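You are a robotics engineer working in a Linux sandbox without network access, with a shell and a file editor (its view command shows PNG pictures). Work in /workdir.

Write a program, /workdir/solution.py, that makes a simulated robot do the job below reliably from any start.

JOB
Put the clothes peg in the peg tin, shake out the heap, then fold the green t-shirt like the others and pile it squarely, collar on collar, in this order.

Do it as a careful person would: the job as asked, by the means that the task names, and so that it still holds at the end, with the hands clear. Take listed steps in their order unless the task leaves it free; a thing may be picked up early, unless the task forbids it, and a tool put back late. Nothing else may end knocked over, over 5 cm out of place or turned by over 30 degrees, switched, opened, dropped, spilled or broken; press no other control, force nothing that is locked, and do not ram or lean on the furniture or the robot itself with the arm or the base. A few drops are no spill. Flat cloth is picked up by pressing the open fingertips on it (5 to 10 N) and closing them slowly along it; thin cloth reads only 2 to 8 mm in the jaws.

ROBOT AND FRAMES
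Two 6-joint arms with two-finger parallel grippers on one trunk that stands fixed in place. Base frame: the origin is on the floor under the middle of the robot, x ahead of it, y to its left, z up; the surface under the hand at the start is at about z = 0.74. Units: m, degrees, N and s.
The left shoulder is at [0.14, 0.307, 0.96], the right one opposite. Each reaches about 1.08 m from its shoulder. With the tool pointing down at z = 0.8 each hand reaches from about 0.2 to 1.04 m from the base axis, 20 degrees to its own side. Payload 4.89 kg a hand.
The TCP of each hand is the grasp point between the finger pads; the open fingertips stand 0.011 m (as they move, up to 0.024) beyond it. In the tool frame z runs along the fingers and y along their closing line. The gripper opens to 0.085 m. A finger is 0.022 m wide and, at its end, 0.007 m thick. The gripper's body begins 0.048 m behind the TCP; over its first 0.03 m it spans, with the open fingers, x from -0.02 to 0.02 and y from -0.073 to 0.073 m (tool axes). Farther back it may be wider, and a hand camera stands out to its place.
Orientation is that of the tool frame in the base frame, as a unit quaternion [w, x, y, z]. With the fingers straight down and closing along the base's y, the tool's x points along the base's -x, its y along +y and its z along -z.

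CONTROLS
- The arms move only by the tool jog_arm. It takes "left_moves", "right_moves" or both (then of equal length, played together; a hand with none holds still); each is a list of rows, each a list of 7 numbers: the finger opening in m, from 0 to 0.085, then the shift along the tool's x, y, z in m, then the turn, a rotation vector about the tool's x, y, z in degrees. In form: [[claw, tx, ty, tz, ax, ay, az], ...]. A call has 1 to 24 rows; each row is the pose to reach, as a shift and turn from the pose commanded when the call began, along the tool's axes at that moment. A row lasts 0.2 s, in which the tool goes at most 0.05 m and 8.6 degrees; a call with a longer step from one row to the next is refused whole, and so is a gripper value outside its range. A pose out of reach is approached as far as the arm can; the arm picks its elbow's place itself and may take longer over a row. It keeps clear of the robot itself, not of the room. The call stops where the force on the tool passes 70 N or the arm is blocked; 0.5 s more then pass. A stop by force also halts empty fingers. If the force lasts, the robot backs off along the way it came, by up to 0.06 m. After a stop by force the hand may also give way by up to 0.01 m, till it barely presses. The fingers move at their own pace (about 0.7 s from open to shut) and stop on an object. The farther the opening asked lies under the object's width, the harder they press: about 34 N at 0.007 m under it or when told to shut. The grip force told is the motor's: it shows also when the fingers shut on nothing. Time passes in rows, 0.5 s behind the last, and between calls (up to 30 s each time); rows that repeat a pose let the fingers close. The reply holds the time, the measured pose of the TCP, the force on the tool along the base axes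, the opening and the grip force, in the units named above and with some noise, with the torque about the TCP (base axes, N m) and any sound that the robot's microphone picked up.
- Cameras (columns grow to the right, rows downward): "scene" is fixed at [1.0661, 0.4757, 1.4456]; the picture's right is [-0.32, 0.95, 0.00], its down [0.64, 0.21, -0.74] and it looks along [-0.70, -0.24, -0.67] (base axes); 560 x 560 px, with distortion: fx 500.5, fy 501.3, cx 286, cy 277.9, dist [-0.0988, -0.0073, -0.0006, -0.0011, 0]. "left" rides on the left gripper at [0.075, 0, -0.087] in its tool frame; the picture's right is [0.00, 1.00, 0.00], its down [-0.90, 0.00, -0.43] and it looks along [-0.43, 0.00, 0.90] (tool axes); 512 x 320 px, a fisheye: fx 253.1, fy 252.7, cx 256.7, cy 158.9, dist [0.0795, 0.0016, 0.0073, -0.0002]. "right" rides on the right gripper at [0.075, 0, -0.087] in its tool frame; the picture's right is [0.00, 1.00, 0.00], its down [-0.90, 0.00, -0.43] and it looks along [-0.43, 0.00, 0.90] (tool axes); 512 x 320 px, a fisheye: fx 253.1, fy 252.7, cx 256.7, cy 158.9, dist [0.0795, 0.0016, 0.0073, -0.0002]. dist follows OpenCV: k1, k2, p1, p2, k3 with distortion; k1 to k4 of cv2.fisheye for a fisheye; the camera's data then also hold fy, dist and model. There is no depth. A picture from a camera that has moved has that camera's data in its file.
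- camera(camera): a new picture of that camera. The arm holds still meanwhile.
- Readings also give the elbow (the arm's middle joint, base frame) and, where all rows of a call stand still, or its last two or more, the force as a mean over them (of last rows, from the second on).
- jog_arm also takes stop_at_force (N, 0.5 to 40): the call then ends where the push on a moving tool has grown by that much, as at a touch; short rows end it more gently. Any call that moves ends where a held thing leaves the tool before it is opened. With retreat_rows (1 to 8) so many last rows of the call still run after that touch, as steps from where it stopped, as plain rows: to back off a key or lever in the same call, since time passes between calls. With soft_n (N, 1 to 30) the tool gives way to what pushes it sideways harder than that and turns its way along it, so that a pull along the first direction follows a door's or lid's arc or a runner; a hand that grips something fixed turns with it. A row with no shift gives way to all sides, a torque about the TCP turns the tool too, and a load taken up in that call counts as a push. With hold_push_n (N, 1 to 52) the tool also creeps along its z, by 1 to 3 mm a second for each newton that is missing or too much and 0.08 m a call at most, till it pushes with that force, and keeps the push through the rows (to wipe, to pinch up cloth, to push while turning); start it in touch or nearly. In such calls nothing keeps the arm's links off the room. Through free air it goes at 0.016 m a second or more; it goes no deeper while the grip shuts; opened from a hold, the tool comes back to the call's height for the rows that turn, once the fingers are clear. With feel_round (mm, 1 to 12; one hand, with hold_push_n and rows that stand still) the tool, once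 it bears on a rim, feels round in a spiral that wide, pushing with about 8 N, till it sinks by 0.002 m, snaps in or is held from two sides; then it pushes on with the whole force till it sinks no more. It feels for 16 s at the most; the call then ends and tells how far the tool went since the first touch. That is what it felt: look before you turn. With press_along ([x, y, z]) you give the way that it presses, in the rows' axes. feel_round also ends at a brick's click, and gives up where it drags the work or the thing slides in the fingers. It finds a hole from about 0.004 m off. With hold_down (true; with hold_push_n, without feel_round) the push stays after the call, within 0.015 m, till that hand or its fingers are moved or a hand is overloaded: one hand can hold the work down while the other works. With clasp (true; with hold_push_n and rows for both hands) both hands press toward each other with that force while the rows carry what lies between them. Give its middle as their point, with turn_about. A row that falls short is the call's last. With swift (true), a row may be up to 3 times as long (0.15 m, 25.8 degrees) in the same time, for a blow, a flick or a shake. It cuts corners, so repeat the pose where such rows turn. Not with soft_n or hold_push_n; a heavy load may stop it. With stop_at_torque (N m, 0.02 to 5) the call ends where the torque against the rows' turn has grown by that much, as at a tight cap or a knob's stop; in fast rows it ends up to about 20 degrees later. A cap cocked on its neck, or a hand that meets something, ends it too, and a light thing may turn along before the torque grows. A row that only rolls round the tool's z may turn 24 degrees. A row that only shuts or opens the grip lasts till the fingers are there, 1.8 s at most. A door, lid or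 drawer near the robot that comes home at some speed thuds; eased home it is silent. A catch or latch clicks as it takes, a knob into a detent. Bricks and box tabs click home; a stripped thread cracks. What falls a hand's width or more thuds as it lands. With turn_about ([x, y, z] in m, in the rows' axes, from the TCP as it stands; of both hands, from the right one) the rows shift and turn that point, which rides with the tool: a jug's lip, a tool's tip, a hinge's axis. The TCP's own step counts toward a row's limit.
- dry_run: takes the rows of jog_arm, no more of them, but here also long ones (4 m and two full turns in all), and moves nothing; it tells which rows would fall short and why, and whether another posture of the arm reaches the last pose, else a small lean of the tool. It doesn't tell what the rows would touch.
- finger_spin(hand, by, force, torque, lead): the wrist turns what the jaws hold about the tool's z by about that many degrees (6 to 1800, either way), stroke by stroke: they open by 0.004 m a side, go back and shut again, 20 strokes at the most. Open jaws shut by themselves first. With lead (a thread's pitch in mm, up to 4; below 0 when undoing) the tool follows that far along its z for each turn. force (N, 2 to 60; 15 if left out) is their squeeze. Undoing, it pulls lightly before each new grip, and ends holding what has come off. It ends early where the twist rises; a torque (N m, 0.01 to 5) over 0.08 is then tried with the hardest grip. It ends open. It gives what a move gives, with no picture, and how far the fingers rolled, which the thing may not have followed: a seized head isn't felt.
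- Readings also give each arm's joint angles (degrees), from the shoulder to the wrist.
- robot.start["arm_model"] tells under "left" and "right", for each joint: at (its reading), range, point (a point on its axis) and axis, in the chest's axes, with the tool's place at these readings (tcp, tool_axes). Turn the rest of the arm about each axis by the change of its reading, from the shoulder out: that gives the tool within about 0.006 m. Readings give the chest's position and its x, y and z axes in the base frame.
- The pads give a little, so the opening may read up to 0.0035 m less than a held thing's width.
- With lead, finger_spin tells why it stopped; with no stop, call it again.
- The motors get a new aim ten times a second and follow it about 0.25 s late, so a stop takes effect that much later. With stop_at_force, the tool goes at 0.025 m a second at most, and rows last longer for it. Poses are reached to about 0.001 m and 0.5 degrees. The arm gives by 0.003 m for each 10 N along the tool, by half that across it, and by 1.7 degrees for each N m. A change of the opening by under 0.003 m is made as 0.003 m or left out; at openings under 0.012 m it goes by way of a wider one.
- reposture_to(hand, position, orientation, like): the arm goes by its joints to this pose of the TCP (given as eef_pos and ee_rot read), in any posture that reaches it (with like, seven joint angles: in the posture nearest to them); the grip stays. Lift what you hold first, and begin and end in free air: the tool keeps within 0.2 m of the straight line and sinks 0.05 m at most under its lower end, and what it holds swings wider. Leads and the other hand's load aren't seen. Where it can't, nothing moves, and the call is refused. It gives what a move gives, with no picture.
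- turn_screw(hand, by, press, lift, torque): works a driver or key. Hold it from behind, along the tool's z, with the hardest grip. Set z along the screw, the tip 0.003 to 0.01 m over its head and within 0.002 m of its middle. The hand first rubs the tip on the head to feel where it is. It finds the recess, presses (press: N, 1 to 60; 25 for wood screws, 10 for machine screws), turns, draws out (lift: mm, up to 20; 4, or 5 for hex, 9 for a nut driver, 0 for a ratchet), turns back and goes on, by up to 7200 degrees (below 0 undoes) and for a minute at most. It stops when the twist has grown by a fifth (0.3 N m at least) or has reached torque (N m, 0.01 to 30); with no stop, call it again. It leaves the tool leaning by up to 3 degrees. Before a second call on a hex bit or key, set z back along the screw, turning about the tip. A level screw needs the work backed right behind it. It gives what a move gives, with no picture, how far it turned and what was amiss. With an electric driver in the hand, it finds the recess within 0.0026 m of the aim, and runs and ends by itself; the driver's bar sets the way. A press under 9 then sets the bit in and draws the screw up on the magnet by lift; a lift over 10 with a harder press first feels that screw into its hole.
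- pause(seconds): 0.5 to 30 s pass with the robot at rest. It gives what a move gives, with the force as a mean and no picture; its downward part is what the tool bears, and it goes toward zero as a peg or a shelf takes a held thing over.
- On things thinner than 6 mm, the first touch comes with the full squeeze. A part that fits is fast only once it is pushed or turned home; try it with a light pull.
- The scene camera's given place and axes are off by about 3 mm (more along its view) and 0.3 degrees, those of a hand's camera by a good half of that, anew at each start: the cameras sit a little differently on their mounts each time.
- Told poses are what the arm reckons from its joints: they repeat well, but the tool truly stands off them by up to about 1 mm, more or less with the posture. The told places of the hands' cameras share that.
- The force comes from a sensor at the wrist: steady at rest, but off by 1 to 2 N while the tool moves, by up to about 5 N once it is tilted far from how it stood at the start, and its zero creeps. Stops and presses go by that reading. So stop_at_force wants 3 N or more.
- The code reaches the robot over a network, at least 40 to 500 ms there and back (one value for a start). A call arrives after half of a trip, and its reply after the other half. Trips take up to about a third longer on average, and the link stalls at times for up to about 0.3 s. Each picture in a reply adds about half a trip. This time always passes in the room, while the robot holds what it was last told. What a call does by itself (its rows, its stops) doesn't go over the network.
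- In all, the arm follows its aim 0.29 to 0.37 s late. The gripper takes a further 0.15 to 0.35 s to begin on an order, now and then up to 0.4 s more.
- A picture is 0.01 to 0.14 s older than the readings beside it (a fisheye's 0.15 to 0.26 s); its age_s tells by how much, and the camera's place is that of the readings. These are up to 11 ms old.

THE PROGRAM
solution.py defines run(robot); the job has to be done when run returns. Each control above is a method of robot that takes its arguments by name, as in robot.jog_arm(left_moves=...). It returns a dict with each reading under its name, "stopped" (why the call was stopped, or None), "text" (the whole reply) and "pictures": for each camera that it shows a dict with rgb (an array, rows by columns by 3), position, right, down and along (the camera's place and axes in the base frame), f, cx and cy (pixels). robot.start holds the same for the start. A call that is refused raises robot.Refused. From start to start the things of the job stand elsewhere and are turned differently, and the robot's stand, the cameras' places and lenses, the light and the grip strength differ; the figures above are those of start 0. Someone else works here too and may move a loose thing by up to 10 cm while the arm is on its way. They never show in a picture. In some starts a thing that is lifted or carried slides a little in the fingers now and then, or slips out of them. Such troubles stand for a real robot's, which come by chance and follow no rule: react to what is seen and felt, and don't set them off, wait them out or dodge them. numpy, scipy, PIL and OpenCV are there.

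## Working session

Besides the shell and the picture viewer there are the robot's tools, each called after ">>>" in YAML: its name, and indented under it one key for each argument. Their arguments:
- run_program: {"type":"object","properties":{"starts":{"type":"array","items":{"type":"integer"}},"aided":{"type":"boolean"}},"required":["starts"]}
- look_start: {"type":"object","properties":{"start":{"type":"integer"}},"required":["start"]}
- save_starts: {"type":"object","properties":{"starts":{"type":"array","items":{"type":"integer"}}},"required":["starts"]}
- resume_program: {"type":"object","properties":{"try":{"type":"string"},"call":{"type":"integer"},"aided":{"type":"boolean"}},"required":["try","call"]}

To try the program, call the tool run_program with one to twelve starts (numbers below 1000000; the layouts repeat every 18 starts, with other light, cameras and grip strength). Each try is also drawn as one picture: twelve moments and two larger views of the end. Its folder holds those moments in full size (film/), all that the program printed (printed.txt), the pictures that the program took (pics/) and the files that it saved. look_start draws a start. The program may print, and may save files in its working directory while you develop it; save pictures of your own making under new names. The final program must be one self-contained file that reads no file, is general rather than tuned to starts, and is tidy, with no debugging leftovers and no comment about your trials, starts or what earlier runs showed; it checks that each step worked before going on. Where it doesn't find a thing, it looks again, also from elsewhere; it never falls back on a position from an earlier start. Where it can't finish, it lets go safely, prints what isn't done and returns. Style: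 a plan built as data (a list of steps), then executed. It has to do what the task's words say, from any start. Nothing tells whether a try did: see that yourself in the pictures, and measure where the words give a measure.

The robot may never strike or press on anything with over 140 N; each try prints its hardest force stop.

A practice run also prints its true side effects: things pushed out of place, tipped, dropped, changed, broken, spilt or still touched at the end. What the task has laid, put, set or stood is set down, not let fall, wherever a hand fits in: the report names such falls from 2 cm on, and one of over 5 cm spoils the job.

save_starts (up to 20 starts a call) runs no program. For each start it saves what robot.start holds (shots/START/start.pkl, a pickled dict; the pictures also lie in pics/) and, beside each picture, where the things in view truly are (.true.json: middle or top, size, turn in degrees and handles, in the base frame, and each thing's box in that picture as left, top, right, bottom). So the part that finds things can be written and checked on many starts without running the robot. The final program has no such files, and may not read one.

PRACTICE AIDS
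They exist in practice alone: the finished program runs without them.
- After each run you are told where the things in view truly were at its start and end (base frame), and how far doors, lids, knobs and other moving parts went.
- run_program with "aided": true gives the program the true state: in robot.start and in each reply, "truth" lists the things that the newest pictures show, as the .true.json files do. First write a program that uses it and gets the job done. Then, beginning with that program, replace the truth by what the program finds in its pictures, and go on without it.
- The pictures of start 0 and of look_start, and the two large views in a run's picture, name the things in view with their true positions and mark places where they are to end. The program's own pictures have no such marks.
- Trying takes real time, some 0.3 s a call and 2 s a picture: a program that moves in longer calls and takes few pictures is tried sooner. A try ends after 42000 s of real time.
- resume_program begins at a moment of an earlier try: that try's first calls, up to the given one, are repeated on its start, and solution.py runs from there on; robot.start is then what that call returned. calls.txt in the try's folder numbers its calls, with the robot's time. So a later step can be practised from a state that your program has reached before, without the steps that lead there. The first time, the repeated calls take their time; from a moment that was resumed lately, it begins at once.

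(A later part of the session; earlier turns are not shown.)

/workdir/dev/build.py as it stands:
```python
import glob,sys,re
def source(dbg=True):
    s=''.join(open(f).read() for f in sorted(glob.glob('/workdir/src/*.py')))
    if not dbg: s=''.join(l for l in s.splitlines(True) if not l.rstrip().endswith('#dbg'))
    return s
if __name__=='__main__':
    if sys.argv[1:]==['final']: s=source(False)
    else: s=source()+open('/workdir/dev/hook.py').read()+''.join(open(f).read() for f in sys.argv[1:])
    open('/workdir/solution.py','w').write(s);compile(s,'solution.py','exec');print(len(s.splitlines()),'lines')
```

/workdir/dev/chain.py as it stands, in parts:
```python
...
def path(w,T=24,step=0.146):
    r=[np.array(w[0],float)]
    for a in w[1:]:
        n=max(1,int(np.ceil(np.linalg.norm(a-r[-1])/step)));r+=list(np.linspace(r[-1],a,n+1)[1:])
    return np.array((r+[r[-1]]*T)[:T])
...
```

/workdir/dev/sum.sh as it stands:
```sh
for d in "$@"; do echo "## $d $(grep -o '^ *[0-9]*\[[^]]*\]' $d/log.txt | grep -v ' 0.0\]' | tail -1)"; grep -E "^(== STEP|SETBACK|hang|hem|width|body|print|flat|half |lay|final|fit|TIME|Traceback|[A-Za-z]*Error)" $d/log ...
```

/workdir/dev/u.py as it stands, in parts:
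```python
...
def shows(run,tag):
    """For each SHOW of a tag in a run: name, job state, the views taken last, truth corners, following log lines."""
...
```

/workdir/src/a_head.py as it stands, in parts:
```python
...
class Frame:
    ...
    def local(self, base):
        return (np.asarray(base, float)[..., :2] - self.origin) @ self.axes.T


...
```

>>> run_program:
  starts: [3,5,10,13,14,16]
  aided: true

```text
start 3: the program ran to its end; ended at 392 s after 154 calls; force stops 0; side effects: work tee is still touched; picture: runs/014_start3/film.png
truly, at the start (base frame, m): clothes peg middle [0.687, 0.372, 0.738], turned 142.0 degrees; peg tin top [0.747, 0.513, 0.736], turned -77.0 degrees; green work t-shirt middle [0.798, 0.104, 0.786], its own corners (two of the hem, then the upper outer ends) [[0.873, 0.054, 0.733], [0.837, 0.079, 0.733], [0.879, 0.133, 0.749], [0.882, 0.116, 0.733]], the middle of its top edge [0.781, 0.115, 0.828], 10% lying open; folded blue t-shirt middle [0.627, -0.332, 0.761], turned 171.0 degrees; folded red t-shirt middle [0.624, -0.339, 0.741], turned 169.0 degrees
truly, at the end (base frame, m): clothes peg middle [0.772, 0.406, 0.738], turned 131.0 degrees; peg tin top [0.747, 0.513, 0.736], turned -77.0 degrees; green work t-shirt middle [0.66, 0.174, 0.763], its own corners (two of the hem, then the upper outer ends) [[0.729, 0.32, 0.827], [0.714, 0.32, 0.801], [0.799, 0.294, 0.743], [0.593, -0.108, 0.844]], the middle of its top edge [0.649, -0.01, 0.743], 26% lying open; peg tin middle [0.747, 0.513, 0.752], turned -77.0 degrees; folded blue t-shirt middle [0.627, -0.332, 0.761], turned 171.0 degrees; folded red t-shirt middle [0.624, -0.339, 0.741], turned 169.0 degrees; grey work shorts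 middle [1.13, 0.531, 0.771], its own corners (two of the hem, then the upper outer ends) [[1.08, 0.486, 0.738], [1.172, 0.428, 0.738], [1.209, 0.613, 0.738], [1.072, 0.57, 0.738]], the middle of its top edge [1.065, 0.635, 0.738], 20% lying open; small laundry basket middle [1.132, 0.531, 0.777], turned -101.0 degrees
Setback in 'fold it in half': a move was cut short: the arm can't get there

start 5: the program ran to its end; ended at 278 s after 102 calls; force stops 1, the hardest at 85 N; side effects: work tee is still touched; picture: runs/014_start5/film.png
truly, at the start (base frame, m): clothes peg middle [0.544, 0.269, 0.75], turned 117.0 degrees; peg tin top [0.632, 0.394, 0.748], turned -91.0 degrees; green work t-shirt middle [0.716, 0.035, 0.785], its own corners (two of the hem, then the upper outer ends) [[0.827, 0.031, 0.747], [0.702, 0.008, 0.746], [0.816, 0.127, 0.748], [0.789, -0.039, 0.746]], the middle of its top edge [0.602, 0.077, 0.747], 12% lying open; peg tin middle [0.632, 0.394, 0.764], turned -91.0 degrees
truly, at the end (base frame, m): clothes peg middle [0.539, 0.273, 0.75], turned 117.0 degrees; peg tin top [0.632, 0.394, 0.748], turned -91.0 degrees; green work t-shirt middle [0.722, 0.022, 0.767], its own corners (two of the hem, then the upper outer ends) [[0.736, 0.124, 0.768], [0.72, 0.056, 0.745], [0.788, -0.076, 0.757], [0.825, 0.003, 0.808]], the middle of its top edge [0.818, -0.06, 0.748], 19% lying open; peg tin middle [0.632, 0.394, 0.764], turned -91.0 degrees; grey work shorts middle [0.998, 0.497, 0.784], its own corners (two of the hem, then the upper outer ends) [[0.954, 0.447, 0.751], [1.052, 0.4, 0.751], [1.068, 0.588, 0.751], [0.936, 0.53, 0.751]], the middle of its top edge [0.922, 0.593, 0.751], 20% lying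 open; small laundry basket middle [1.0, 0.498, 0.789], turned -95.0 degrees
Setback in 'take it by its hem': a move was cut short: stopped in row 7 (right hand): the force on the tool passed its limit at 85 N (the readings are from after the stop); the commanded pose is now the measured one

start 10: the program ran to its end; ended at 395 s after 140 calls; force stops 0; side effects: work tee is still touched; picture: runs/014_start10/film.png
truly, at the start (base frame, m): clothes peg middle [0.361, 0.359, 0.746], turned -107.0 degrees; peg tin top [0.457, 0.487, 0.744], turned -87.0 degrees; green work t-shirt middle [0.499, 0.164, 0.781], its own corners (two of the hem, then the upper outer ends) [[0.388, 0.158, 0.743], [0.51, 0.191, 0.742], [0.406, 0.064, 0.744], [0.421, 0.231, 0.742]], the middle of its top edge [0.616, 0.13, 0.743], 12% lying open; peg tin middle [0.457, 0.487, 0.76], turned -87.0 degrees
truly, at the end (base frame, m): clothes peg middle [0.566, 0.323, 0.746], turned -60.0 degrees; peg tin top [0.457, 0.487, 0.744], turned -87.0 degrees; green work t-shirt middle [0.44, -0.303, 0.793], its own corners (two of the hem, then the upper outer ends) [[0.42, -0.413, 0.781], [0.42, -0.429, 0.791], [0.535, -0.352, 0.791], [0.404, -0.366, 0.781]], the middle of its top edge [0.417, -0.497, 0.781], 27% lying open; folded blue t-shirt middle [0.441, -0.325, 0.77], turned -179.0 degrees; folded red t-shirt middle [0.438, -0.332, 0.75], turned 180.0 degrees

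start 13: the program ran to its end; ended at 360 s after 128 calls; force stops 0; side effects: none; picture: runs/014_start13/film.png
truly, at the start (base frame, m): clothes peg middle [0.309, 0.166, 0.749], turned 101.0 degrees; peg tin top [0.36, 0.329, 0.747], turned -115.0 degrees; green work t-shirt middle [0.51, -0.01, 0.783], its own corners (two of the hem, then the upper outer ends) [[0.401, -0.031, 0.746], [0.517, 0.019, 0.745], [0.432, -0.122, 0.746], [0.423, 0.045, 0.744]], the middle of its top edge [0.631, -0.026, 0.746], 12% lying open; grey work shorts middle [0.7, 0.494, 0.783], its own corners (two of the hem, then the upper outer ends) [[0.668, 0.435, 0.75], [0.774, 0.41, 0.75], [0.748, 0.598, 0.75], [0.632, 0.512, 0.75]], the middle of its top edge [0.604, 0.57, 0.75], 20% lying open; small laundry basket middle [0.702, 0.494, 0.788], turned -82.0 degrees; peg tin middle [0.36, 0.329, 0.763], turned -115.0 degrees
truly, at the end (base frame, m): clothes peg middle [0.695, 0.228, 0.749], turned 88.0 degrees; peg tin top [0.36, 0.329, 0.747], turned -115.0 degrees; green work t-shirt middle [0.52, -0.475, 0.797], its own corners (two of the hem, then the upper outer ends) [[0.542, -0.61, 0.784], [0.518, -0.608, 0.784], [0.598, -0.512, 0.795], [0.473, -0.523, 0.791]], the middle of its top edge [0.569, -0.659, 0.784], 28% lying open; folded blue t-shirt middle [0.526, -0.491, 0.773], turned -167.0 degrees; folded red t-shirt middle [0.528, -0.497, 0.752], turned -169.0 degrees
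Done: the peg is in its tin and the green t-shirt lies folded on the pile.

start 14: the program ran to its end; ended at 396 s after 175 calls; force stops 0; side effects: work tee is still touched; picture: runs/014_start14/film.png
truly, at the start (base frame, m): clothes peg middle [0.33, -0.065, 0.744], turned -134.0 degrees; peg tin top [0.316, 0.079, 0.742], turned -84.0 degrees; green work t-shirt middle [0.507, -0.274, 0.792], its own corners (two of the hem, then the upper outer ends) [[0.419, -0.251, 0.74], [0.461, -0.263, 0.739], [0.438, -0.327, 0.756], [0.43, -0.312, 0.739]], the middle of its top edge [0.526, -0.279, 0.834], 10% lying open; grey work shorts middle [0.702, 0.229, 0.778], its own corners (two of the hem, then the upper outer ends) [[0.669, 0.171, 0.744], [0.774, 0.145, 0.744], [0.751, 0.332, 0.744], [0.634, 0.248, 0.744]], the middle of its top edge [0.607, 0.307, 0.744], 20% lying open; small laundry basket middle [0.704, 0.229, 0.783], turned -83.0 degrees; peg tin middle [0.316, 0.079, 0.758], turned -84.0 degrees
truly, at the end (base frame, m): clothes peg middle [0.285, -0.047, 0.744], turned -138.0 degrees; peg tin top [0.316, 0.079, 0.742], turned -84.0 degrees; green work t-shirt middle [0.481, -0.169, 0.87], its own corners (two of the hem, then the upper outer ends) [[0.417, -0.057, 0.739], [0.538, -0.451, 0.743], [0.538, -0.287, 0.739], [0.472, -0.026, 1.201]], the middle of its top edge [0.469, -0.032, 0.855], 19% lying open
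Setback in 'take it by its hem': the shirt has slipped out of the fingers
Setback in 'see that it lies squarely': the shirt doesn't lie neatly on the pile

start 16: the program ran to its end; ended at 362 s after 146 calls; force stops 0; side effects: none; picture: runs/014_start16/film.png
truly, at the start (base frame, m): clothes peg middle [0.374, 0.257, 0.744], turned -161.0 degrees; peg tin top [0.446, 0.433, 0.742], turned -101.0 degrees; green work t-shirt middle [0.548, 0.047, 0.779], its own corners (two of the hem, then the upper outer ends) [[0.437, 0.041, 0.741], [0.559, 0.075, 0.74], [0.456, -0.054, 0.742], [0.469, 0.114, 0.739]], the middle of its top edge [0.665, 0.015, 0.741], 12% lying open; peg tin middle [0.446, 0.433, 0.758], turned -101.0 degrees; grey work shorts middle [0.803, 0.521, 0.778], its own corners (two of the hem, then the upper outer ends) [[0.764, 0.467, 0.745], [0.865, 0.429, 0.745], [0.865, 0.618, 0.745], [0.739, 0.548, 0.745]], the middle of its top edge [0.719, 0.61, 0.745], 20% lying open; small laundry basket middle [0.805, 0.521, 0.783], turned -90.0 degrees
truly, at the end (base frame, m): clothes peg middle [0.336, 0.203, 0.744], turned 94.0 degrees; peg tin top [0.446, 0.433, 0.742], turned -101.0 degrees; green work t-shirt middle [0.496, -0.401, 0.79], its own corners (two of the hem, then the upper outer ends) [[0.539, -0.539, 0.78], [0.468, -0.541, 0.782], [0.575, -0.449, 0.788], [0.428, -0.446, 0.778]], the middle of its top edge [0.527, -0.578, 0.779], 27% lying open; folded blue t-shirt middle [0.505, -0.414, 0.768], turned -172.0 degrees; folded red t-shirt middle [0.509, -0.421, 0.747], turned -173.0 degrees; peg tin middle [0.446, 0.433, 0.758], turned -101.0 degrees
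Setback in 'take it by its hem': the shirt has slipped out of the fingers
Done: the peg is in its tin and the green t-shirt lies folded on the pile.
```

```bash
cd /workdir && bash dev/sum.sh runs/014_*; python3 dev/mont.py 6 266 290 runs/014_start*/s*_flat.png runs/014_start*/s*_half.png runs/014_start*/s*_final.png
```

```text
## runs/014_start10 140[5602|395.0]
[take the 11;hang 0;hang 0.675;[take it b 30;hem? 0.499 0.076;width 0.667;hem? 0.425 0.067;width 0.718;hem? 0.428 0.023;width 0.747;hem? 0.334 0.064;width 0.712;hem? 0.462 0.016;width 0.451;[shake it 80;body 0.467 0.067 0.008 0.590;flat 0.813 0.83 0.813 False True;width 0.450;body 0.470 0.040 0.025 0.624;print 0.390 -0.002 [0.168 0.096] 0.234 -0.186;flat 0.852 0.87 0.852 True True;[fold it i 95;half place -1 0.041 [0.51 0.06] 55.0 [12 10 25 1] [0.033 0.035 0.035 0.06 ];width 0.429;[fold its 102;half 0.366 [-0.242 0.241] -0.001 -0.010 -0.017 0.010;lay 0.0 0 -0.017 0 0.004 0.006;[see that 116;final [-0.191 -0.14 ] [0.192 0.137] 0.175 0.133 0.039;fit [-0.01 -0.001 0.011 -0.002] [ 0.02 -0.001] [0.002 0.001 0.011 0.002] 0.262;lay 0.0 0 -0.022 0.005 0.006 0.004;final [-0.191 -0.134] [0.19 0.133] 0.175 0.133 0.040;fit [-0.01 0.005 0.01 -0.005] [ 0.02 -0.011] [0.001 0.002 0.011 0.003] -0.350;lay 0.0 0 -0.022 0.005 0.008 0.007;final [-0.197 -0.132] [0.19 0.148] 0.175 0.133 0.046;fit [-0.017 0.007 0.009 0.009] [0.026 0.002] [0.003 0.004 0.013 0.006] 0.076;TIME UP;
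## runs/014_start13 127[5184|359.7]
[take the 11;hang 0.295;hang 0.625;[take it b 30;hem? 0.489 0.039;width 0.523;hem? 0.133 0.056;width 0.424;hem? 0.351 0.039;width 0.749;hem? 0.486 0.033;width 0.516;hem? 0.357 0.089;width 0.669;hem? 0.449 0.020;width 0.446;[shake it 91;body 0.470 -0.037 0.007 0.604;flat 0.838 0.84 0.838 False True;width 0.442;body 0.474 -0.023 0.022 0.626;print 0.392 0.001 [0.173 0.095] 0.233 2.418;flat 0.860 0.86 0.860 True True;[fold it i 106;half place -1 0.042 [0.59 0.04] 40.0 [10 12 0 25] [0.034 0.036 0.041 0.052];width 0.430;[fold its 112;half 0.366 [-0.238 0.236] -0.000 -0.012 -0.014 0.008;lay 0.0 0 -0.017 0 0.004 0.006;[see that 126;final [-0.186 -0.138] [0.189 0.138] 0.174 0.133 0.054;fit [-0.006 0.001 0.009 -0.001] [ 0.015 -0.002] [0.001 0.001 0.011 0.007] 0.255;
## runs/014_start14 175[5624|395.9]
[take the 11;hang 0.49;hang 0.625;[take it b 30;hem? 0.195 0.077;width 0.529;SETBACK the shirt has slipped out of the fingers;[take the 44;hang 0.605;hang 0.635;[take it b 65;hem? 0.396 0.059;width 0.445;hem? 0.443 0.016;width 0.447;[shake it 88;body 0.470 -0.045 0.006 0.575;print 0.429 -0.004 [0.168 0.096] 0.145 0.592;flat 0.805 0.8 0.805 True True;width 0.456;body 0.477 -0.062 0.012 0.637;print 0.441 0.001 [0.164 0.095] 0.196 1.078;flat 0.893 0.9 0.893 True True;[fold it i 103;half place 1 -0.035 [0.15 0.16] -60.0 [12 9 10 1] [-0.042 -0.041 -0.025 -0.023];width 0.429;[fold its 110;half 0.370 [-0.242 0.237] -0.000 0.010 -0.011 0.002;lay 0.16 -12 -0.017 0 0.004 0.006;[see that 141;final [-0.342 -0.14 ] [0.034 0.13 ] 0.175 0.134 0.033;fit [-0.161 -0.001 -0.147 -0.009] [ 0.014 -0.008] [0.006 0.001 0.016 0.01 ] 0.217;final [-0.271 -0.12 ] [0.133 0.113] 0.175 0.134 0.067;fit [-0.09 0.019 -0.048 -0.026] [ 0.035 -0.054] [0.005 0.008 0.022 0.019] 4.251;final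 [-0.226 -0.128] [0.177 0.112] 0.175 0.134 0.086;fit [-0.045 0.011 -0.004 -0.027] [ 0.031 -0.055] [0.004 0.009 0.014 0.007] 4.382;final [-0.22 -0.133] [0.186 0.111] 0.175 0.134 0.086;fit [-0.039 0.006 0.005 -0.028] [ 0.031 -0.057] [0.004 0.009 0.019 0.012] 5.478;SETBACK the shirt doesn't lie neatly on the pile;[take the 160;hang 0;hang 0.71;TIME UP;
## runs/014_start16 145[5225|361.8]
[take the 11;hang 0;hang 0.685;[take it b 30;hem? 0.393 0.045;width 0.574;SETBACK the shirt has slipped out of the fingers;[take the 44;hang 0.58;hang 0.71;[take it b 65;hem? 0.475 0.054;width 0.459;hem? 0.227 0.080;width 0.728;hem? 0.473 0.028;width 0.461;[shake it 97;body 0.479 -0.148 0.043 0.587;flat 0.838 0.85 0.838 False False;width 0.461;body 0.482 -0.043 0.006 0.604;flat 0.850 0.85 0.850 False True;width 0.456;body 0.475 0.016 0.028 0.600;print 0.369 0.001 [0.172 0.092] 0.231 1.750;flat 0.825 0.84 0.850 True True;[fold it i 124;half place -1 0.041 [0.49 0.08] 55.0 [ 0 10 12 25] [0.033 0.038 0.04 0.058];width 0.430;[fold its 130;half 0.360 [-0.242 0.239] -0.000 -0.006 -0.016 0.002;lay 0.0 0 -0.017 0 0.004 0.006;[see that 144;final [-0.185 -0.137] [0.183 0.134] 0.175 0.133 0.049;fit [-0.005 0.001 0.002 -0.004] [ 0.004 -0.004] [0.001 0.002 0.012 0.002] 0.995;
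## runs/014_start3 154[5621|392.5]
[take the 12;hang 0.515;hang 0.7;[take it b 31;hem? 0.448 0.071;width 0.469;hem? 0.344 0.027;width 0.744;hem? 0.316 0.046;width 0.592;hem? 0.275 0.067;width 0.657;hem? 0.443 0.034;width 0.405;[shake it 81;body 0.464 -0.008 0.008 0.612;flat 0.807 0.8 0.807 False True;width 0.437;body 0.459 0.077 0.007 0.614;flat 0.814 0.82 0.814 False True;width 0.434;body 0.473 -0.045 0.034 0.514;print 0.378 -0.002 [0.165 0.094] 0.136 0.404;flat 0.732 0.73 0.876 True True;[fold it i 108;half place -1 -0.005 [0.33 0.04] 50.0 [18 12 25 20] [-0.013 -0.006 -0.005 0.019];width 0.43;SETBACK the arm can't get there;[take the 117;hang 0.7;hang 0.725;[take it b 138;hem? 0.484 0.034;width 0.563;hem? 0.491 0.066;TIME UP;
## runs/014_start5 102[5607|277.7]
[take the 11;hang 0.36;hang 0.675;[take it b 30;hem? 0.517 0.067;width 0.603;hem? 0.605 0.078;width 0.539;hem? 0.389 0.076;width 0.538;hem? 0.556 0.058;width 0.484;hem? 0.363 0.078;width 0.471;hem? 0.58 0.070;width 0.488;hem? 0.390 0.075;SETBACK stopped in row 7 (right hand): the force on the tool passed its limit at 85 N (the readings are from a;[take the 96;TIME UP;
```

View /workdir/dev/v.png

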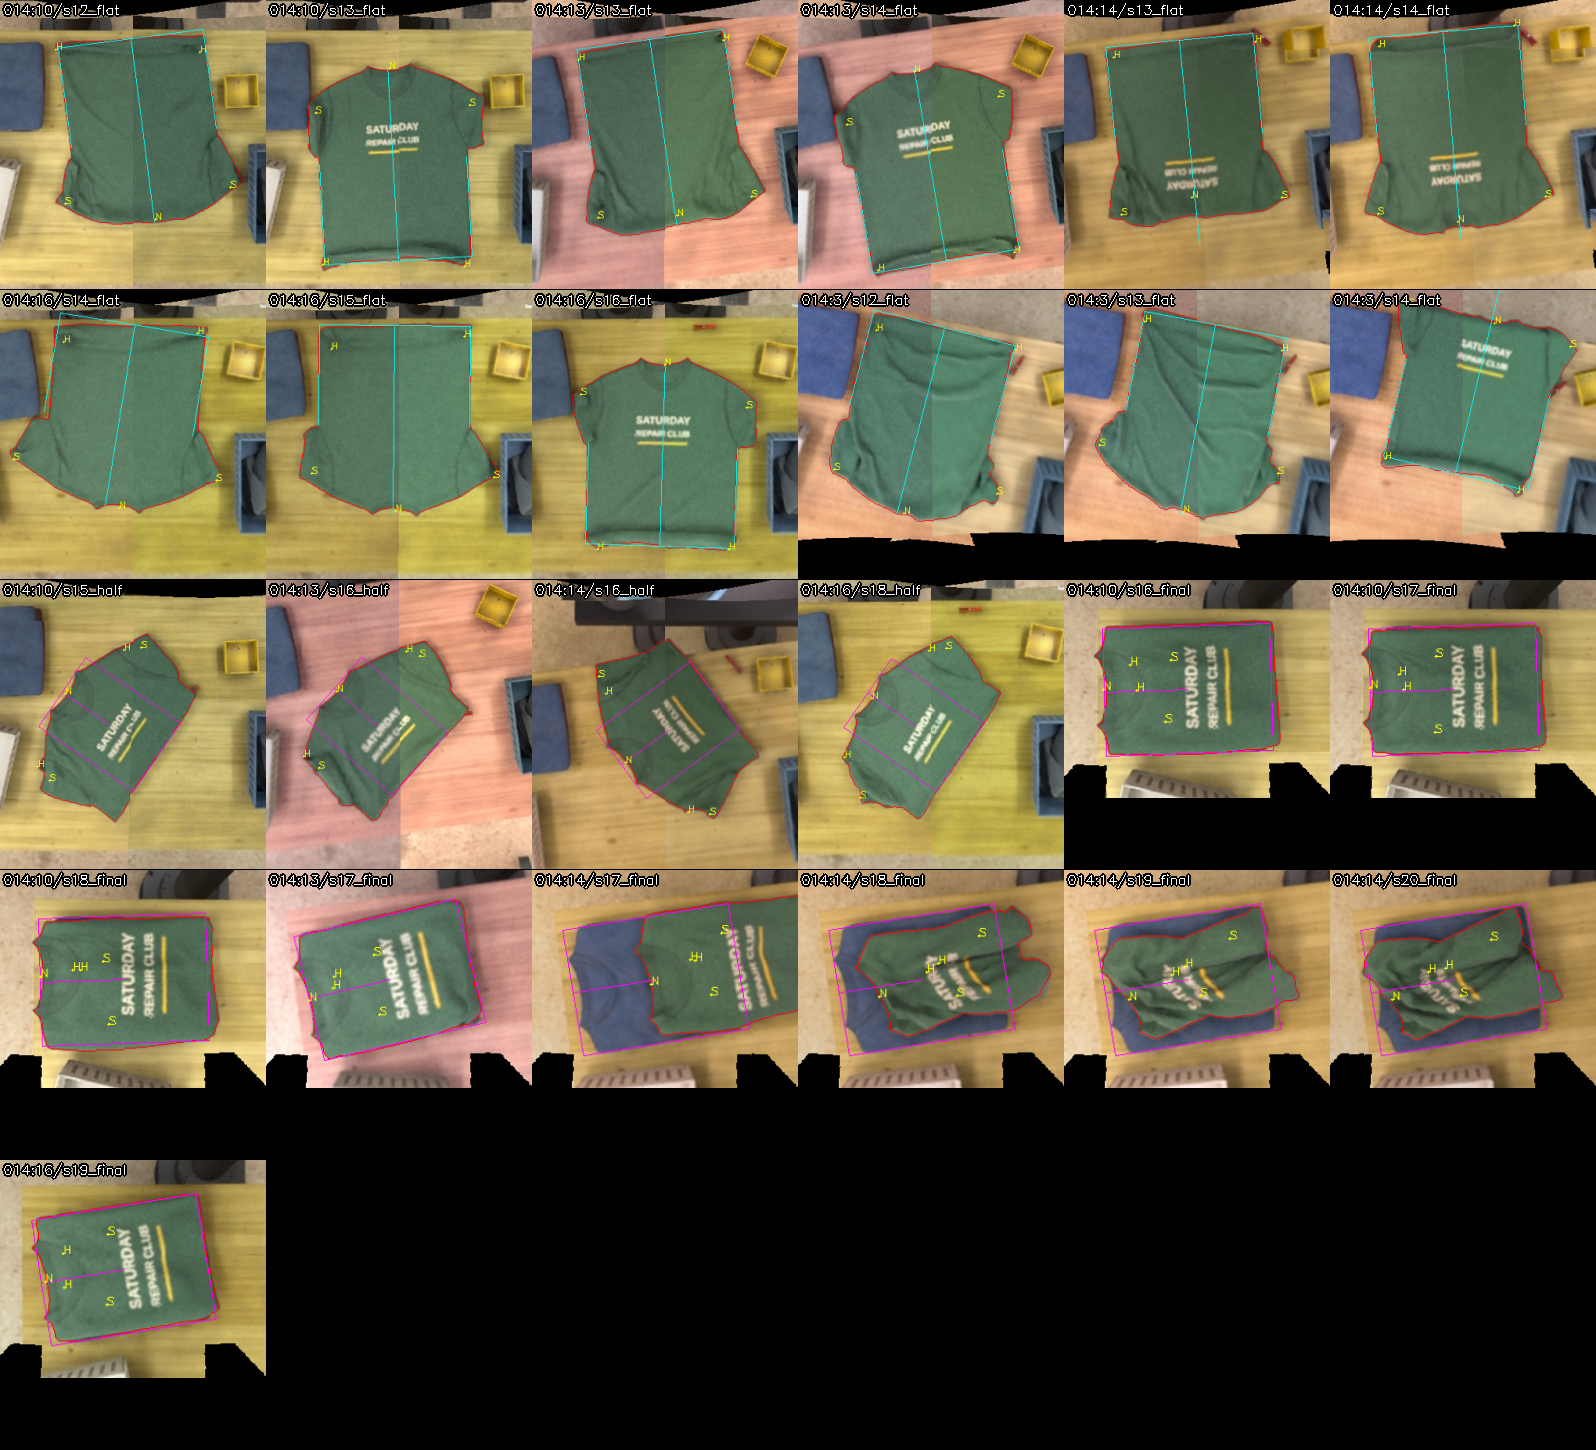

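```bash
cd /workdir && python3 dev/mont.py 9 178 160 $(for s in 3 5 10 13 14 16; do ls runs/014_start$s/s*_t[ir][pa]*.png; done); grep -B4 -A1 SETBACK runs/014_start{3,5,14,16}/log.txt | cut -d/ -f3- | cut -c9-330 | grep -v "^fi\|show"
```

```text
width 0.43
113[4170|287.6] 14  l:[0.395 0.034 1.177] F[0 0 0] g3.0 r:[ 0.663 -0.296  1.177] F[0 0 0] g4.2 
114[4245|292.1] 15  l:[0.735 0.312 0.769] F[-1  0  0] g3.0 r:[ 0.994 -0.019  0.77 ] F[ 0 -1  0] g3.4 
115[4278|294.2] 13  l:[0.768 0.337 0.78 ] F[0 0 0] g35.3 r:[ 1.014 -0.004  0.774] F[ 1 -1  0] g35.0 right hand out of reach, approached as far as the arm can: row 7 (row 7: joint 3 at its end (1 is at the shoulder); short by 0.012 m and 1.0 degrees)
SETBACK a move was cut short: the arm can't get there
116[4294|295.9] 5  l:[0.768 0.337 0.956] F[0 0 0] g35.3 r:[ 1.011 -0.005  0.949] F[ 2 -1  0] g35.0 

 89[5318|251.8] 8 sw l:[ 0.584 -0.072  0.781] F[ 0 -2  8] g51.3 
 90[5372|254.6] 10 ho l:[ 0.584 -0.072  0.784] F[-1 -2  6] g4.8 
 91[5421|257.3] 9 sw l:[ 0.58  -0.032  0.906] F[ -7 -14  -3] g4.5 
 92[5452|259.3] 9 sw l:[0.679 0.19  1.1  ] F[ 1  1 -3] g3.3 r:[ 0.652 -0.122  1.091] F[ 0  0 -1] g0.0 stops so far: 1, the hardest at 85 N | stopped in row 7 (right hand): the force on the tool passed its limit at 85 N (the readings are from after the stop); the commanded pose is now the measured one
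SETBACK a move was cut short: stopped in row 7 (right hand): the force on the tool passed its limit at 85 N (the readings are from after the stop); the commanded pose is now the measured one
 93[5466|260.5] 2  l:[0.678 0.188 1.099] F[0 0 0] g3.3 r:[ 0.65  -0.121  1.093] F[0 0 0] g0.0 stops so far: 1, the hardest at 85 N

 38[1161| 81.8] 9 sw l:[ 0.469 -0.091  1.48 ] F[1 0 0] g3.5 r:[ 0.517 -0.438  1.483] F[-1  0  0] g3.2 
 39[1226| 86.6] 21 st l:[ 0.461 -0.     1.48 ] F[ 2 -1 -1] g3.5 r:[ 0.528 -0.529  1.483] F[-1 -1  1] g1.6 stopped in row 11 (right hand): the force on the tool changed by as much as was asked; the commanded pose now lies on the row's line, as far along as the tool got
width 0.5298
 40[1286| 91.4] 19 sw l:[0.754 0.026 1.435] F[ 2  0 -2] g3.5 r:[ 0.817 -0.475  1.437] F[-1 -1  1] g0.0 
SETBACK the shirt has slipped out of the fingers
 41[1299| 92.7] 2  l:[0.753 0.025 1.436] F[ 2  0 -3] g3.5 r:[ 0.817 -0.475  1.438] F[-1 -1  2] g0.0 

158[5006|  0.0] pic right [[0.481,-0.777,0.779],[0.49,-0.812,0.782],[0.54,-0.745,0.784],[0.422,-0.681,0.778]] [0.547,-0.889,0.779] 0.2 0.863
SETBACK the shirt doesn't lie neatly on the pile
159[5007|358.2] 2  l:[ 0.493 -0.167  1.113] F[-1  0  1] g34.8 r:[ 0.551 -0.759  1.182] F[ 0  0 -1] g85.3 

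 38[1079| 76.9] 8 sw l:[0.493 0.247 1.482] F[ 0  0 -2] g4.2 r:[ 0.493 -0.101  1.482] F[ 0  0 -1] g4.9 
 39[1149| 82.5] 21 st l:[0.496 0.36  1.482] F[ 0  0 -3] g4.2 r:[ 0.494 -0.214  1.482] F[ 0 -1  0] g0.8 stopped in row 13 (left hand): the force on the tool changed by as much as was asked; the commanded pose now lies on the row's line, as far along as the tool got
width 0.5741
 40[1212| 87.0] 19 sw l:[0.83  0.344 1.406] F[-2  1 -2] g3.4 r:[ 0.828 -0.199  1.405] F[ 0 -1  0] g0.0 
SETBACK the shirt has slipped out of the fingers
 41[1239| 89.0] 2  l:[0.832 0.344 1.405] F[-1  1 -2] g3.4 r:[ 0.829 -0.199  1.405] F[ 1 -1 -1] g0.0 
```

View /workdir/dev/v.png

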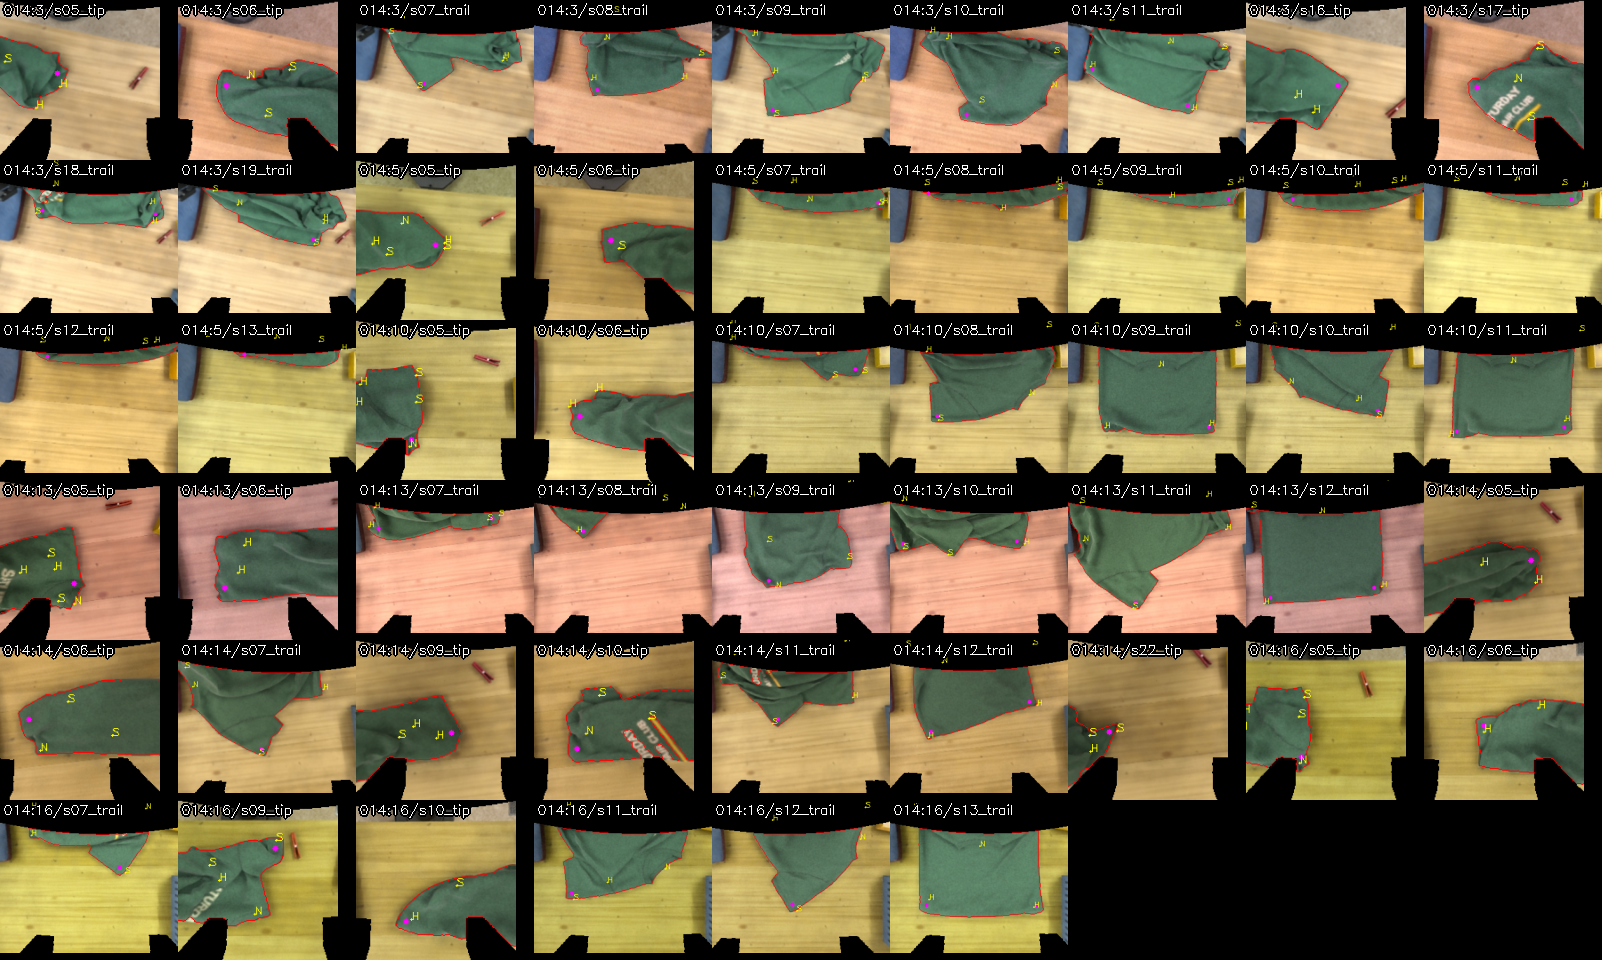

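```bash
cd /workdir && for d in runs/013_start{0,2,4,12} runs/014_*; do echo -n "${d:5}: "; grep -E "\] [0-9]+ (ho|st) |^hang|^width|SETB|^flat|^half 0" $d/log.txt | python3 -c "
import sys,re
o=[]
for l in sys.stdin:
    if ' ho ' in l: o.append('P'+'/'.join(a+b for a,b in re.findall(r'([lr]):\[[^]]*\] F\[[^]]*\] g([\d.]+)',l)))
    elif ' st ' in l: o.append('s'+'/'.join(re.findall(r' g([\d.]+)',l)))
    else: o.append(l[0].upper()+l.split()[1][1:4])
print(' '.join(o[1:]))"; done; ls runs/014_start5/film
```

```text
013_start0: H.44 Pl5.6 H.63 Pr3.6 Pl4.8 s4.4/3.6 W.68 Pl4.4/r7.2 s4.0/7.2 W.44 F.74 Pl6.8/r6.8 s4.8/6.4 W.43 F.74 Pl6.8/r6.4 s6.4/6.0 W.43 F.80 Pl7.6/r4.4 s6.8/4.0 W.39 F.84 Pl3.6/r6.8 s3.2/4.4 W.38 F.76 She Pr4.0 H.46 Pl5.2 H.72 Pr3.6
013_start2: H.35 Pl2.9 H.76 Pr10.1 Pl5.6 s4.9/3.6 W.60 Pr6.8 s3.6/4.0 W.70 Pl5.9 s4.0/4.0 W.55 Pr4.3 s4.0/4.0 W.62 Pl6.8/r3.2 s5.9/2.9 W.41 F.71 Pl5.9/r6.5 s5.2/5.9 W.42 F.77 Pl6.5/r5.2 s5.9/4.0 W.45 F.81 Pl4.9/r4.3 H.38 Pl5.2/r5.9
013_start4: H.36 Pl4.4 H.72 Pr12.7 Pr6.0 s3.6/3.6 W.57 Pl6.8 s6.5/3.6 W.74 Pr3.9 s5.2/3.9 W.53 Pl4.7 s3.9/3.6 W.62 Pr6.0 s3.9/4.4 W.72 Pl6.8 s3.6/3.9 W.54 Pr5.2 s3.6/4.4 W.66 She Pr3.6
013_start12: H.49 Pl5.3 H.75 Pr4.4 Pl4.8 s3.9/3.9 W.57 Pl5.5/r4.8 s3.9/4.4 W.42 F.82 Pl4.8/r5.5 s3.9/4.4 W.42 F.77 Pl4.4/r5.5 s3.9/5.3 W.42 F.81 Pl3.9/r6.9 s3.7/6.0 W.40 F.89 Pl3.2/r4.4 H.34 Pl8.0/r6.9 Pl5.5/r6.9 Pl4.8/r7.1 Pl6.0/r4.8
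014_start10: H Pl4.6 H.67 Pr4.9 Pl3.5 s3.5/3.5 W.66 Pr4.6 s3.2/3.8 W.71 Pl8.0 s7.7/3.8 W.74 Pl3.2 s2.8/3.8 W.71 Pl6.3/r5.3 s5.3/4.9 W.45 F.81 Pl5.3/r7.7 s4.9/4.9 W.45 F.85 Pl3.8/r3.5 s3.8/3.5 W.42 H.36 Pl5.3/r6.3 Pl5.9/r6.3 Pl5.6/r4.6 Pl7.3/r5.9
014_start13: H.29 Pl5.3 H.62 Pr7.6 Pl4.0/r6.3 s4.0/4.8 W.52 Pl5.3 s3.2/4.4 W.42 Pr4.4 s2.3/3.6 W.74 Pl4.8/r6.1 s4.4/4.4 W.51 Pl4.8 s4.4/4.0 W.66 Pl7.6/r4.8 s4.8/4.0 W.44 F.83 Pl4.0/r5.7 s4.0/4.8 W.44 F.86 Pl3.6/r4.0 W.43 H.36 Pl3.6/r6.1
014_start14: H.49 Pl6.7 H.62 Pr4.3 Pl5.9 s3.5/1.6 W.52 She Pr7.3 H.60 Pl6.7 H.63 Pr6.5 Pl4.1 s3.5/5.1 W.44 Pl3.5/r5.7 s3.2/4.3 W.44 F.80 Pl4.3/r5.9 s4.1/4.3 W.45 F.89 Pl4.1/r4.3 s4.1/4.1 W.42 H.37 Pl7.6/r4.9 Pr3.5 Pr7.6 Pr7.3 She H Pl5.7 H.71
014_start16: H Pl4.6 H.68 Pr5.7 Pl4.6 s4.2/0.8 W.57 She Pr5.7 H.58 Pl4.6 H.71 Pr7.6 Pl4.2 s4.2/6.1 W.45 Pr5.7 s4.2/5.7 W.72 Pl6.8/r6.8 s6.5/6.5 W.46 F.83 Pl7.2/r4.9 s6.8/4.2 W.46 F.85 Pl7.6/r6.1 s7.2/4.6 W.45 F.82 Pl5.7/r3.4 W.43 H.36 Pl7.2/r7.2
014_start3: s30.0 H.51 Pl4.6 H.7 Pr6.5 Pl4.9 s4.9/4.6 W.46 Pr4.9 s4.9/4.2 W.74 Pl4.6 s3.4/2.7 W.59 Pr6.5 s3.0/6.1 W.65 Pl4.2/r4.6 s3.4/4.6 W.40 F.80 Pl4.6/r7.2 s4.2/4.2 W.43 F.81 Pl6.1/r6.1 s5.3/5.3 W.43 F.73 Pl3.4/r4.6 s3.0/4.2 W.43 S Pr4.9 H.7 Pl4.6 H.72 Pr6.5 Pl7.6/r5.3 s6.5/4.9 W.56 Pl4.2
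014_start5: H.36 Pl6.3 H.67 Pr5.1 Pl10.5 s9.6/3.9 W.60 Pr4.8 s9.3/4.5 W.53 Pl10.8 s8.7/4.5 W.53 Pr6.9 s8.1/6.0 W.48 Pl10.5 s9.3/5.1 W.47 Pr4.8 s8.1/4.5 W.48 Pl4.8 S
00_0s.png
01_13s.png
02_33s.png
03_51s.png
04_72s.png
05_95s.png
06_114s.png
07_141s.png
08_172s.png
09_207s.png
10_246s.png
11_278s.png
```

View /workdir/runs/014_start5/film.png

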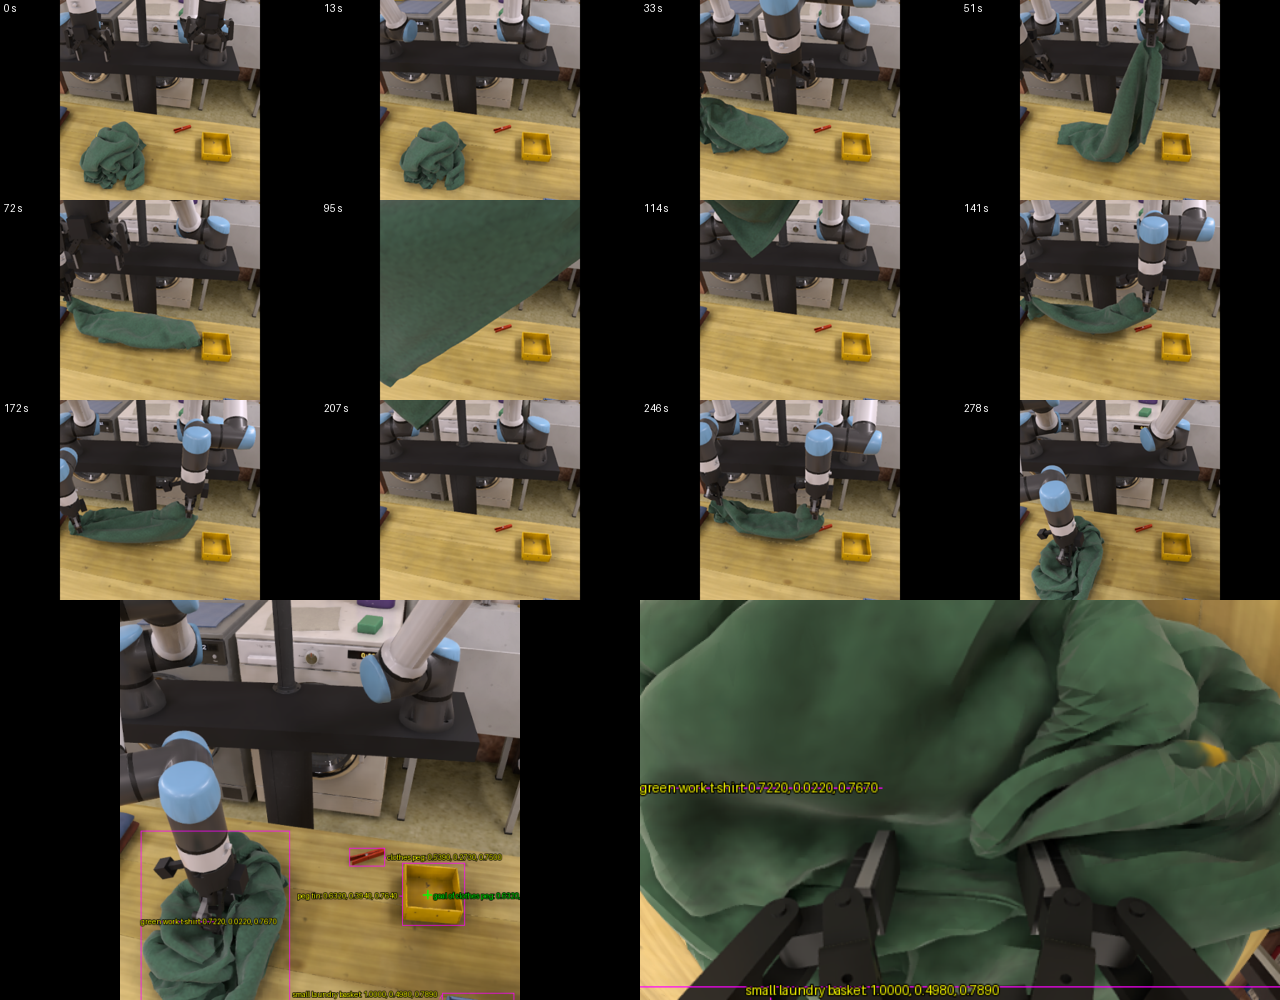

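```bash
cd /workdir && python3 - <<'E'
import sys;sys.path.insert(0,'dev')
from u import *
for run in ['014_start5','014_start13','014_start3']:
    for name,J,V,C,after in shows(run,'trail'):
        print(run[9:],name[:3],' '.join('%s(%.2f %.2f %.2f)'%(k,*J.bench.local(c),c[2]-J.table) for k,c in zip('HHSSN',C)).replace('0.','.'),after[0][6:20])
E
sed -n '/^ 30\[/,/^ 43\[/p' runs/014_start5/log.txt | cut -c1-150;  python3 dev/mont.py 4 400 400 runs/014_start5/film/{04,05,06,07}_*.png
```

```text
5 s07 H(.09 -.07 .01) H(.14 .30 .02) S(.14 .29 -.00) S(.11 -.22 .09) N(.16 .00 .00) left 0.48 [0.1
5 s08 H(.19 .07 .00) H(.06 .28 .10) S(.09 .28 .09) S(.11 -.24 .00) N(.05 .05 .00) right 0.5437 [
5 s09 H(.14 .03 .00) H(.06 .29 .00) S(.07 .25 .00) S(.12 -.26 .01) N(.04 .02 .00) left 0.5916 [0
5 s10 H(.10 .05 .00) H(.06 .23 .08) S(.07 .20 .09) S(.13 -.23 -.00) N(.06 .02 .02) right 0.5923 [
5 s11 H(.06 -.01 .00) H(.08 .25 .00) S(.08 .17 .03) S(.10 -.26 -.00) N(.08 -.02 .02) left 0.6321 [0
5 s12 H(.04 .02 .00) H(.06 .23 .08) S(.07 .18 .12) S(.10 -.22 .00) N(.07 .03 .01) right 0.6414 [
5 s13 H(.05 -.02 .00) H(.09 .27 .01) S(.06 .18 .03) S(.08 -.27 .00) N(.07 .00 .01) left 0.6293 [ 
13 s07 H(.21 -.27 .00) H(.14 -.23 .05) S(.25 .20 .01) S(.24 .25 .00) N(.06 .23 .03) left 0.48 [0.2
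13 s08 H(.09 -.28 .11) H(.25 -.15 .00) S(.11 .15 .08) S(.17 .20 .03) N(.21 .26 .00) left 0.6031 [ 
13 s09 H(.11 -.15 .02) H(.10 .24 .09) S(.40 .19 .00) S(.29 -.11 .00) N(.48 -.10 .00) right 0.65 [ 0
13 s10 H(.35 .20 .01) H(.05 .21 .03) S(.35 -.11 .00) S(.30 -.28 .03) N(.11 -.26 .11) left 0.48 [0.3
13 s11 H(.16 .24 .02) H(.30 .30 .02) S(.56 -.11 .00) S(.12 -.26 .12) N(.27 -.26 .00) left 0.6084 [ 
13 s12 H(.52 -.29 .00) H(.51 .18 .01) S(.10 .26 .10) S(.13 -.28 .04) N(.19 -.02 .01) right 0.495 [0
3 s07 H(.13 .19 .04) H(.14 .19 .01) S(.12 -.27 .01) S(.30 -.12 .00) N(.05 -.24 .04) left 0.48 [ 0.
3 s08 H(.20 .21 .00) H(.28 -.14 .00) S(-.00 -.10 .03) S(.10 .26 .11) N(.11 -.12 .03) right 0.6433 [
3 s09 H(.25 -.13 .02) H(.12 -.24 .05) S(.41 -.09 .00) S(.20 .22 .01) N(.22 .22 .00) left 0.48 [ 0.
3 s10 H(.11 -.24 .00) H(.12 -.17 .07) S(.09 .25 .11) S(.34 .00 .00) N(.23 .27 .00) right 0.5518 [
3 s11 H(.25 -.29 .00) H(.34 .14 .00) S(.09 .21 .02) S(.06 -.24 .06) N(.10 .00 .01) left 0.5044 [0
3 s18 H(.14 .21 .00) H(.07 .19 .01) S(-.01 -.21 -.00) S(.19 -.24 .01) N(.07 -.19 .04) left 0.48 [0.1
3 s19 H(.15 .19 .10) H(.13 .18 .07) S(.24 .17 .00) S(.11 -.26 .11) N(.14 -.16 .01) left 0.5734 [0
 30[ 784| 58.2] 2 sw r:[ 0.604 -0.001  0.907] F[-1  0  0] g4.5 
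== STEP take it by its hem after call 30
 31[ 900| 64.3] 24 sw l:[0.926 0.275 1.324] F[ 0  0 -2] g3.9 r:[ 0.886 -0.245  1.325] F[ 0 -1  0] g3.9 
 32[ 974| 68.4] 16  l:[0.57  0.238 0.871] F[0 1 0] g3.9 r:[ 0.537 -0.142  0.87 ] F[ 0 -1  0] g3.9 
 33[1039| 71.8] 12 sw l:[0.744 0.07  1.168] F[0 0 0] g85.2 r:[ 0.531 -0.192  0.879] F[ 0 -1  0] g3.9 
 34[1043|  0.0] pic left [[0.538,-0.017,0.754],[0.617,0.342,0.77],[0.622,0.329,0.745],[0.541,-0.169,0.838]] [0.61,0.046,0.746] 0.24 0.874
hem? 0.5173 0.0677
   show s07_trail
trail left 0.48 [0.14 0.28]
 35[1089| 74.7] 8 sw l:[0.587 0.299 0.776] F[0 0 2] g50.4 
 36[1183| 78.7] 10 ho l:[0.587 0.298 0.776] F[0 0 8] g10.5 
 37[1225| 80.3] 3 sw l:[0.584 0.299 0.906] F[-1  0 -1] g9.9 
 38[1284| 82.8] 8 sw l:[0.627 0.215 1.486] F[ 0  0 -2] g9.6 r:[ 0.598 -0.132  1.486] F[0 0 0] g3.9 
 39[1448| 89.2] 21 st l:[0.639 0.341 1.489] F[-1 -3 -1] g9.6 r:[ 0.587 -0.26   1.487] F[0 2 0] g3.9 stopped in row 15 (left hand): the force on the to
width 0.6038
 40[1580| 94.8] 19 sw l:[0.926 0.302 1.387] F[ 1 -1 -2] g9.6 r:[ 0.879 -0.271  1.389] F[0 0 1] g3.6 
 41[1713|100.5] 19  l:[0.571 0.238 0.867] F[0 1 1] g9.3 r:[ 0.536 -0.141  0.87 ] F[ 0 -1  1] g3.6 
 42[1778|103.8] 12 sw l:[0.574 0.286 0.88 ] F[0 1 0] g9.3 r:[ 0.72  -0.029  1.168] F[0 0 0] g84.9 
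 43[1782|  0.0] pic right [[0.646,0.105,0.747],[0.534,0.327,0.848],[0.563,0.332,0.833],[0.546,-0.191,0.75]] [0.506,0.099,0.746] 0.23 0.884
```

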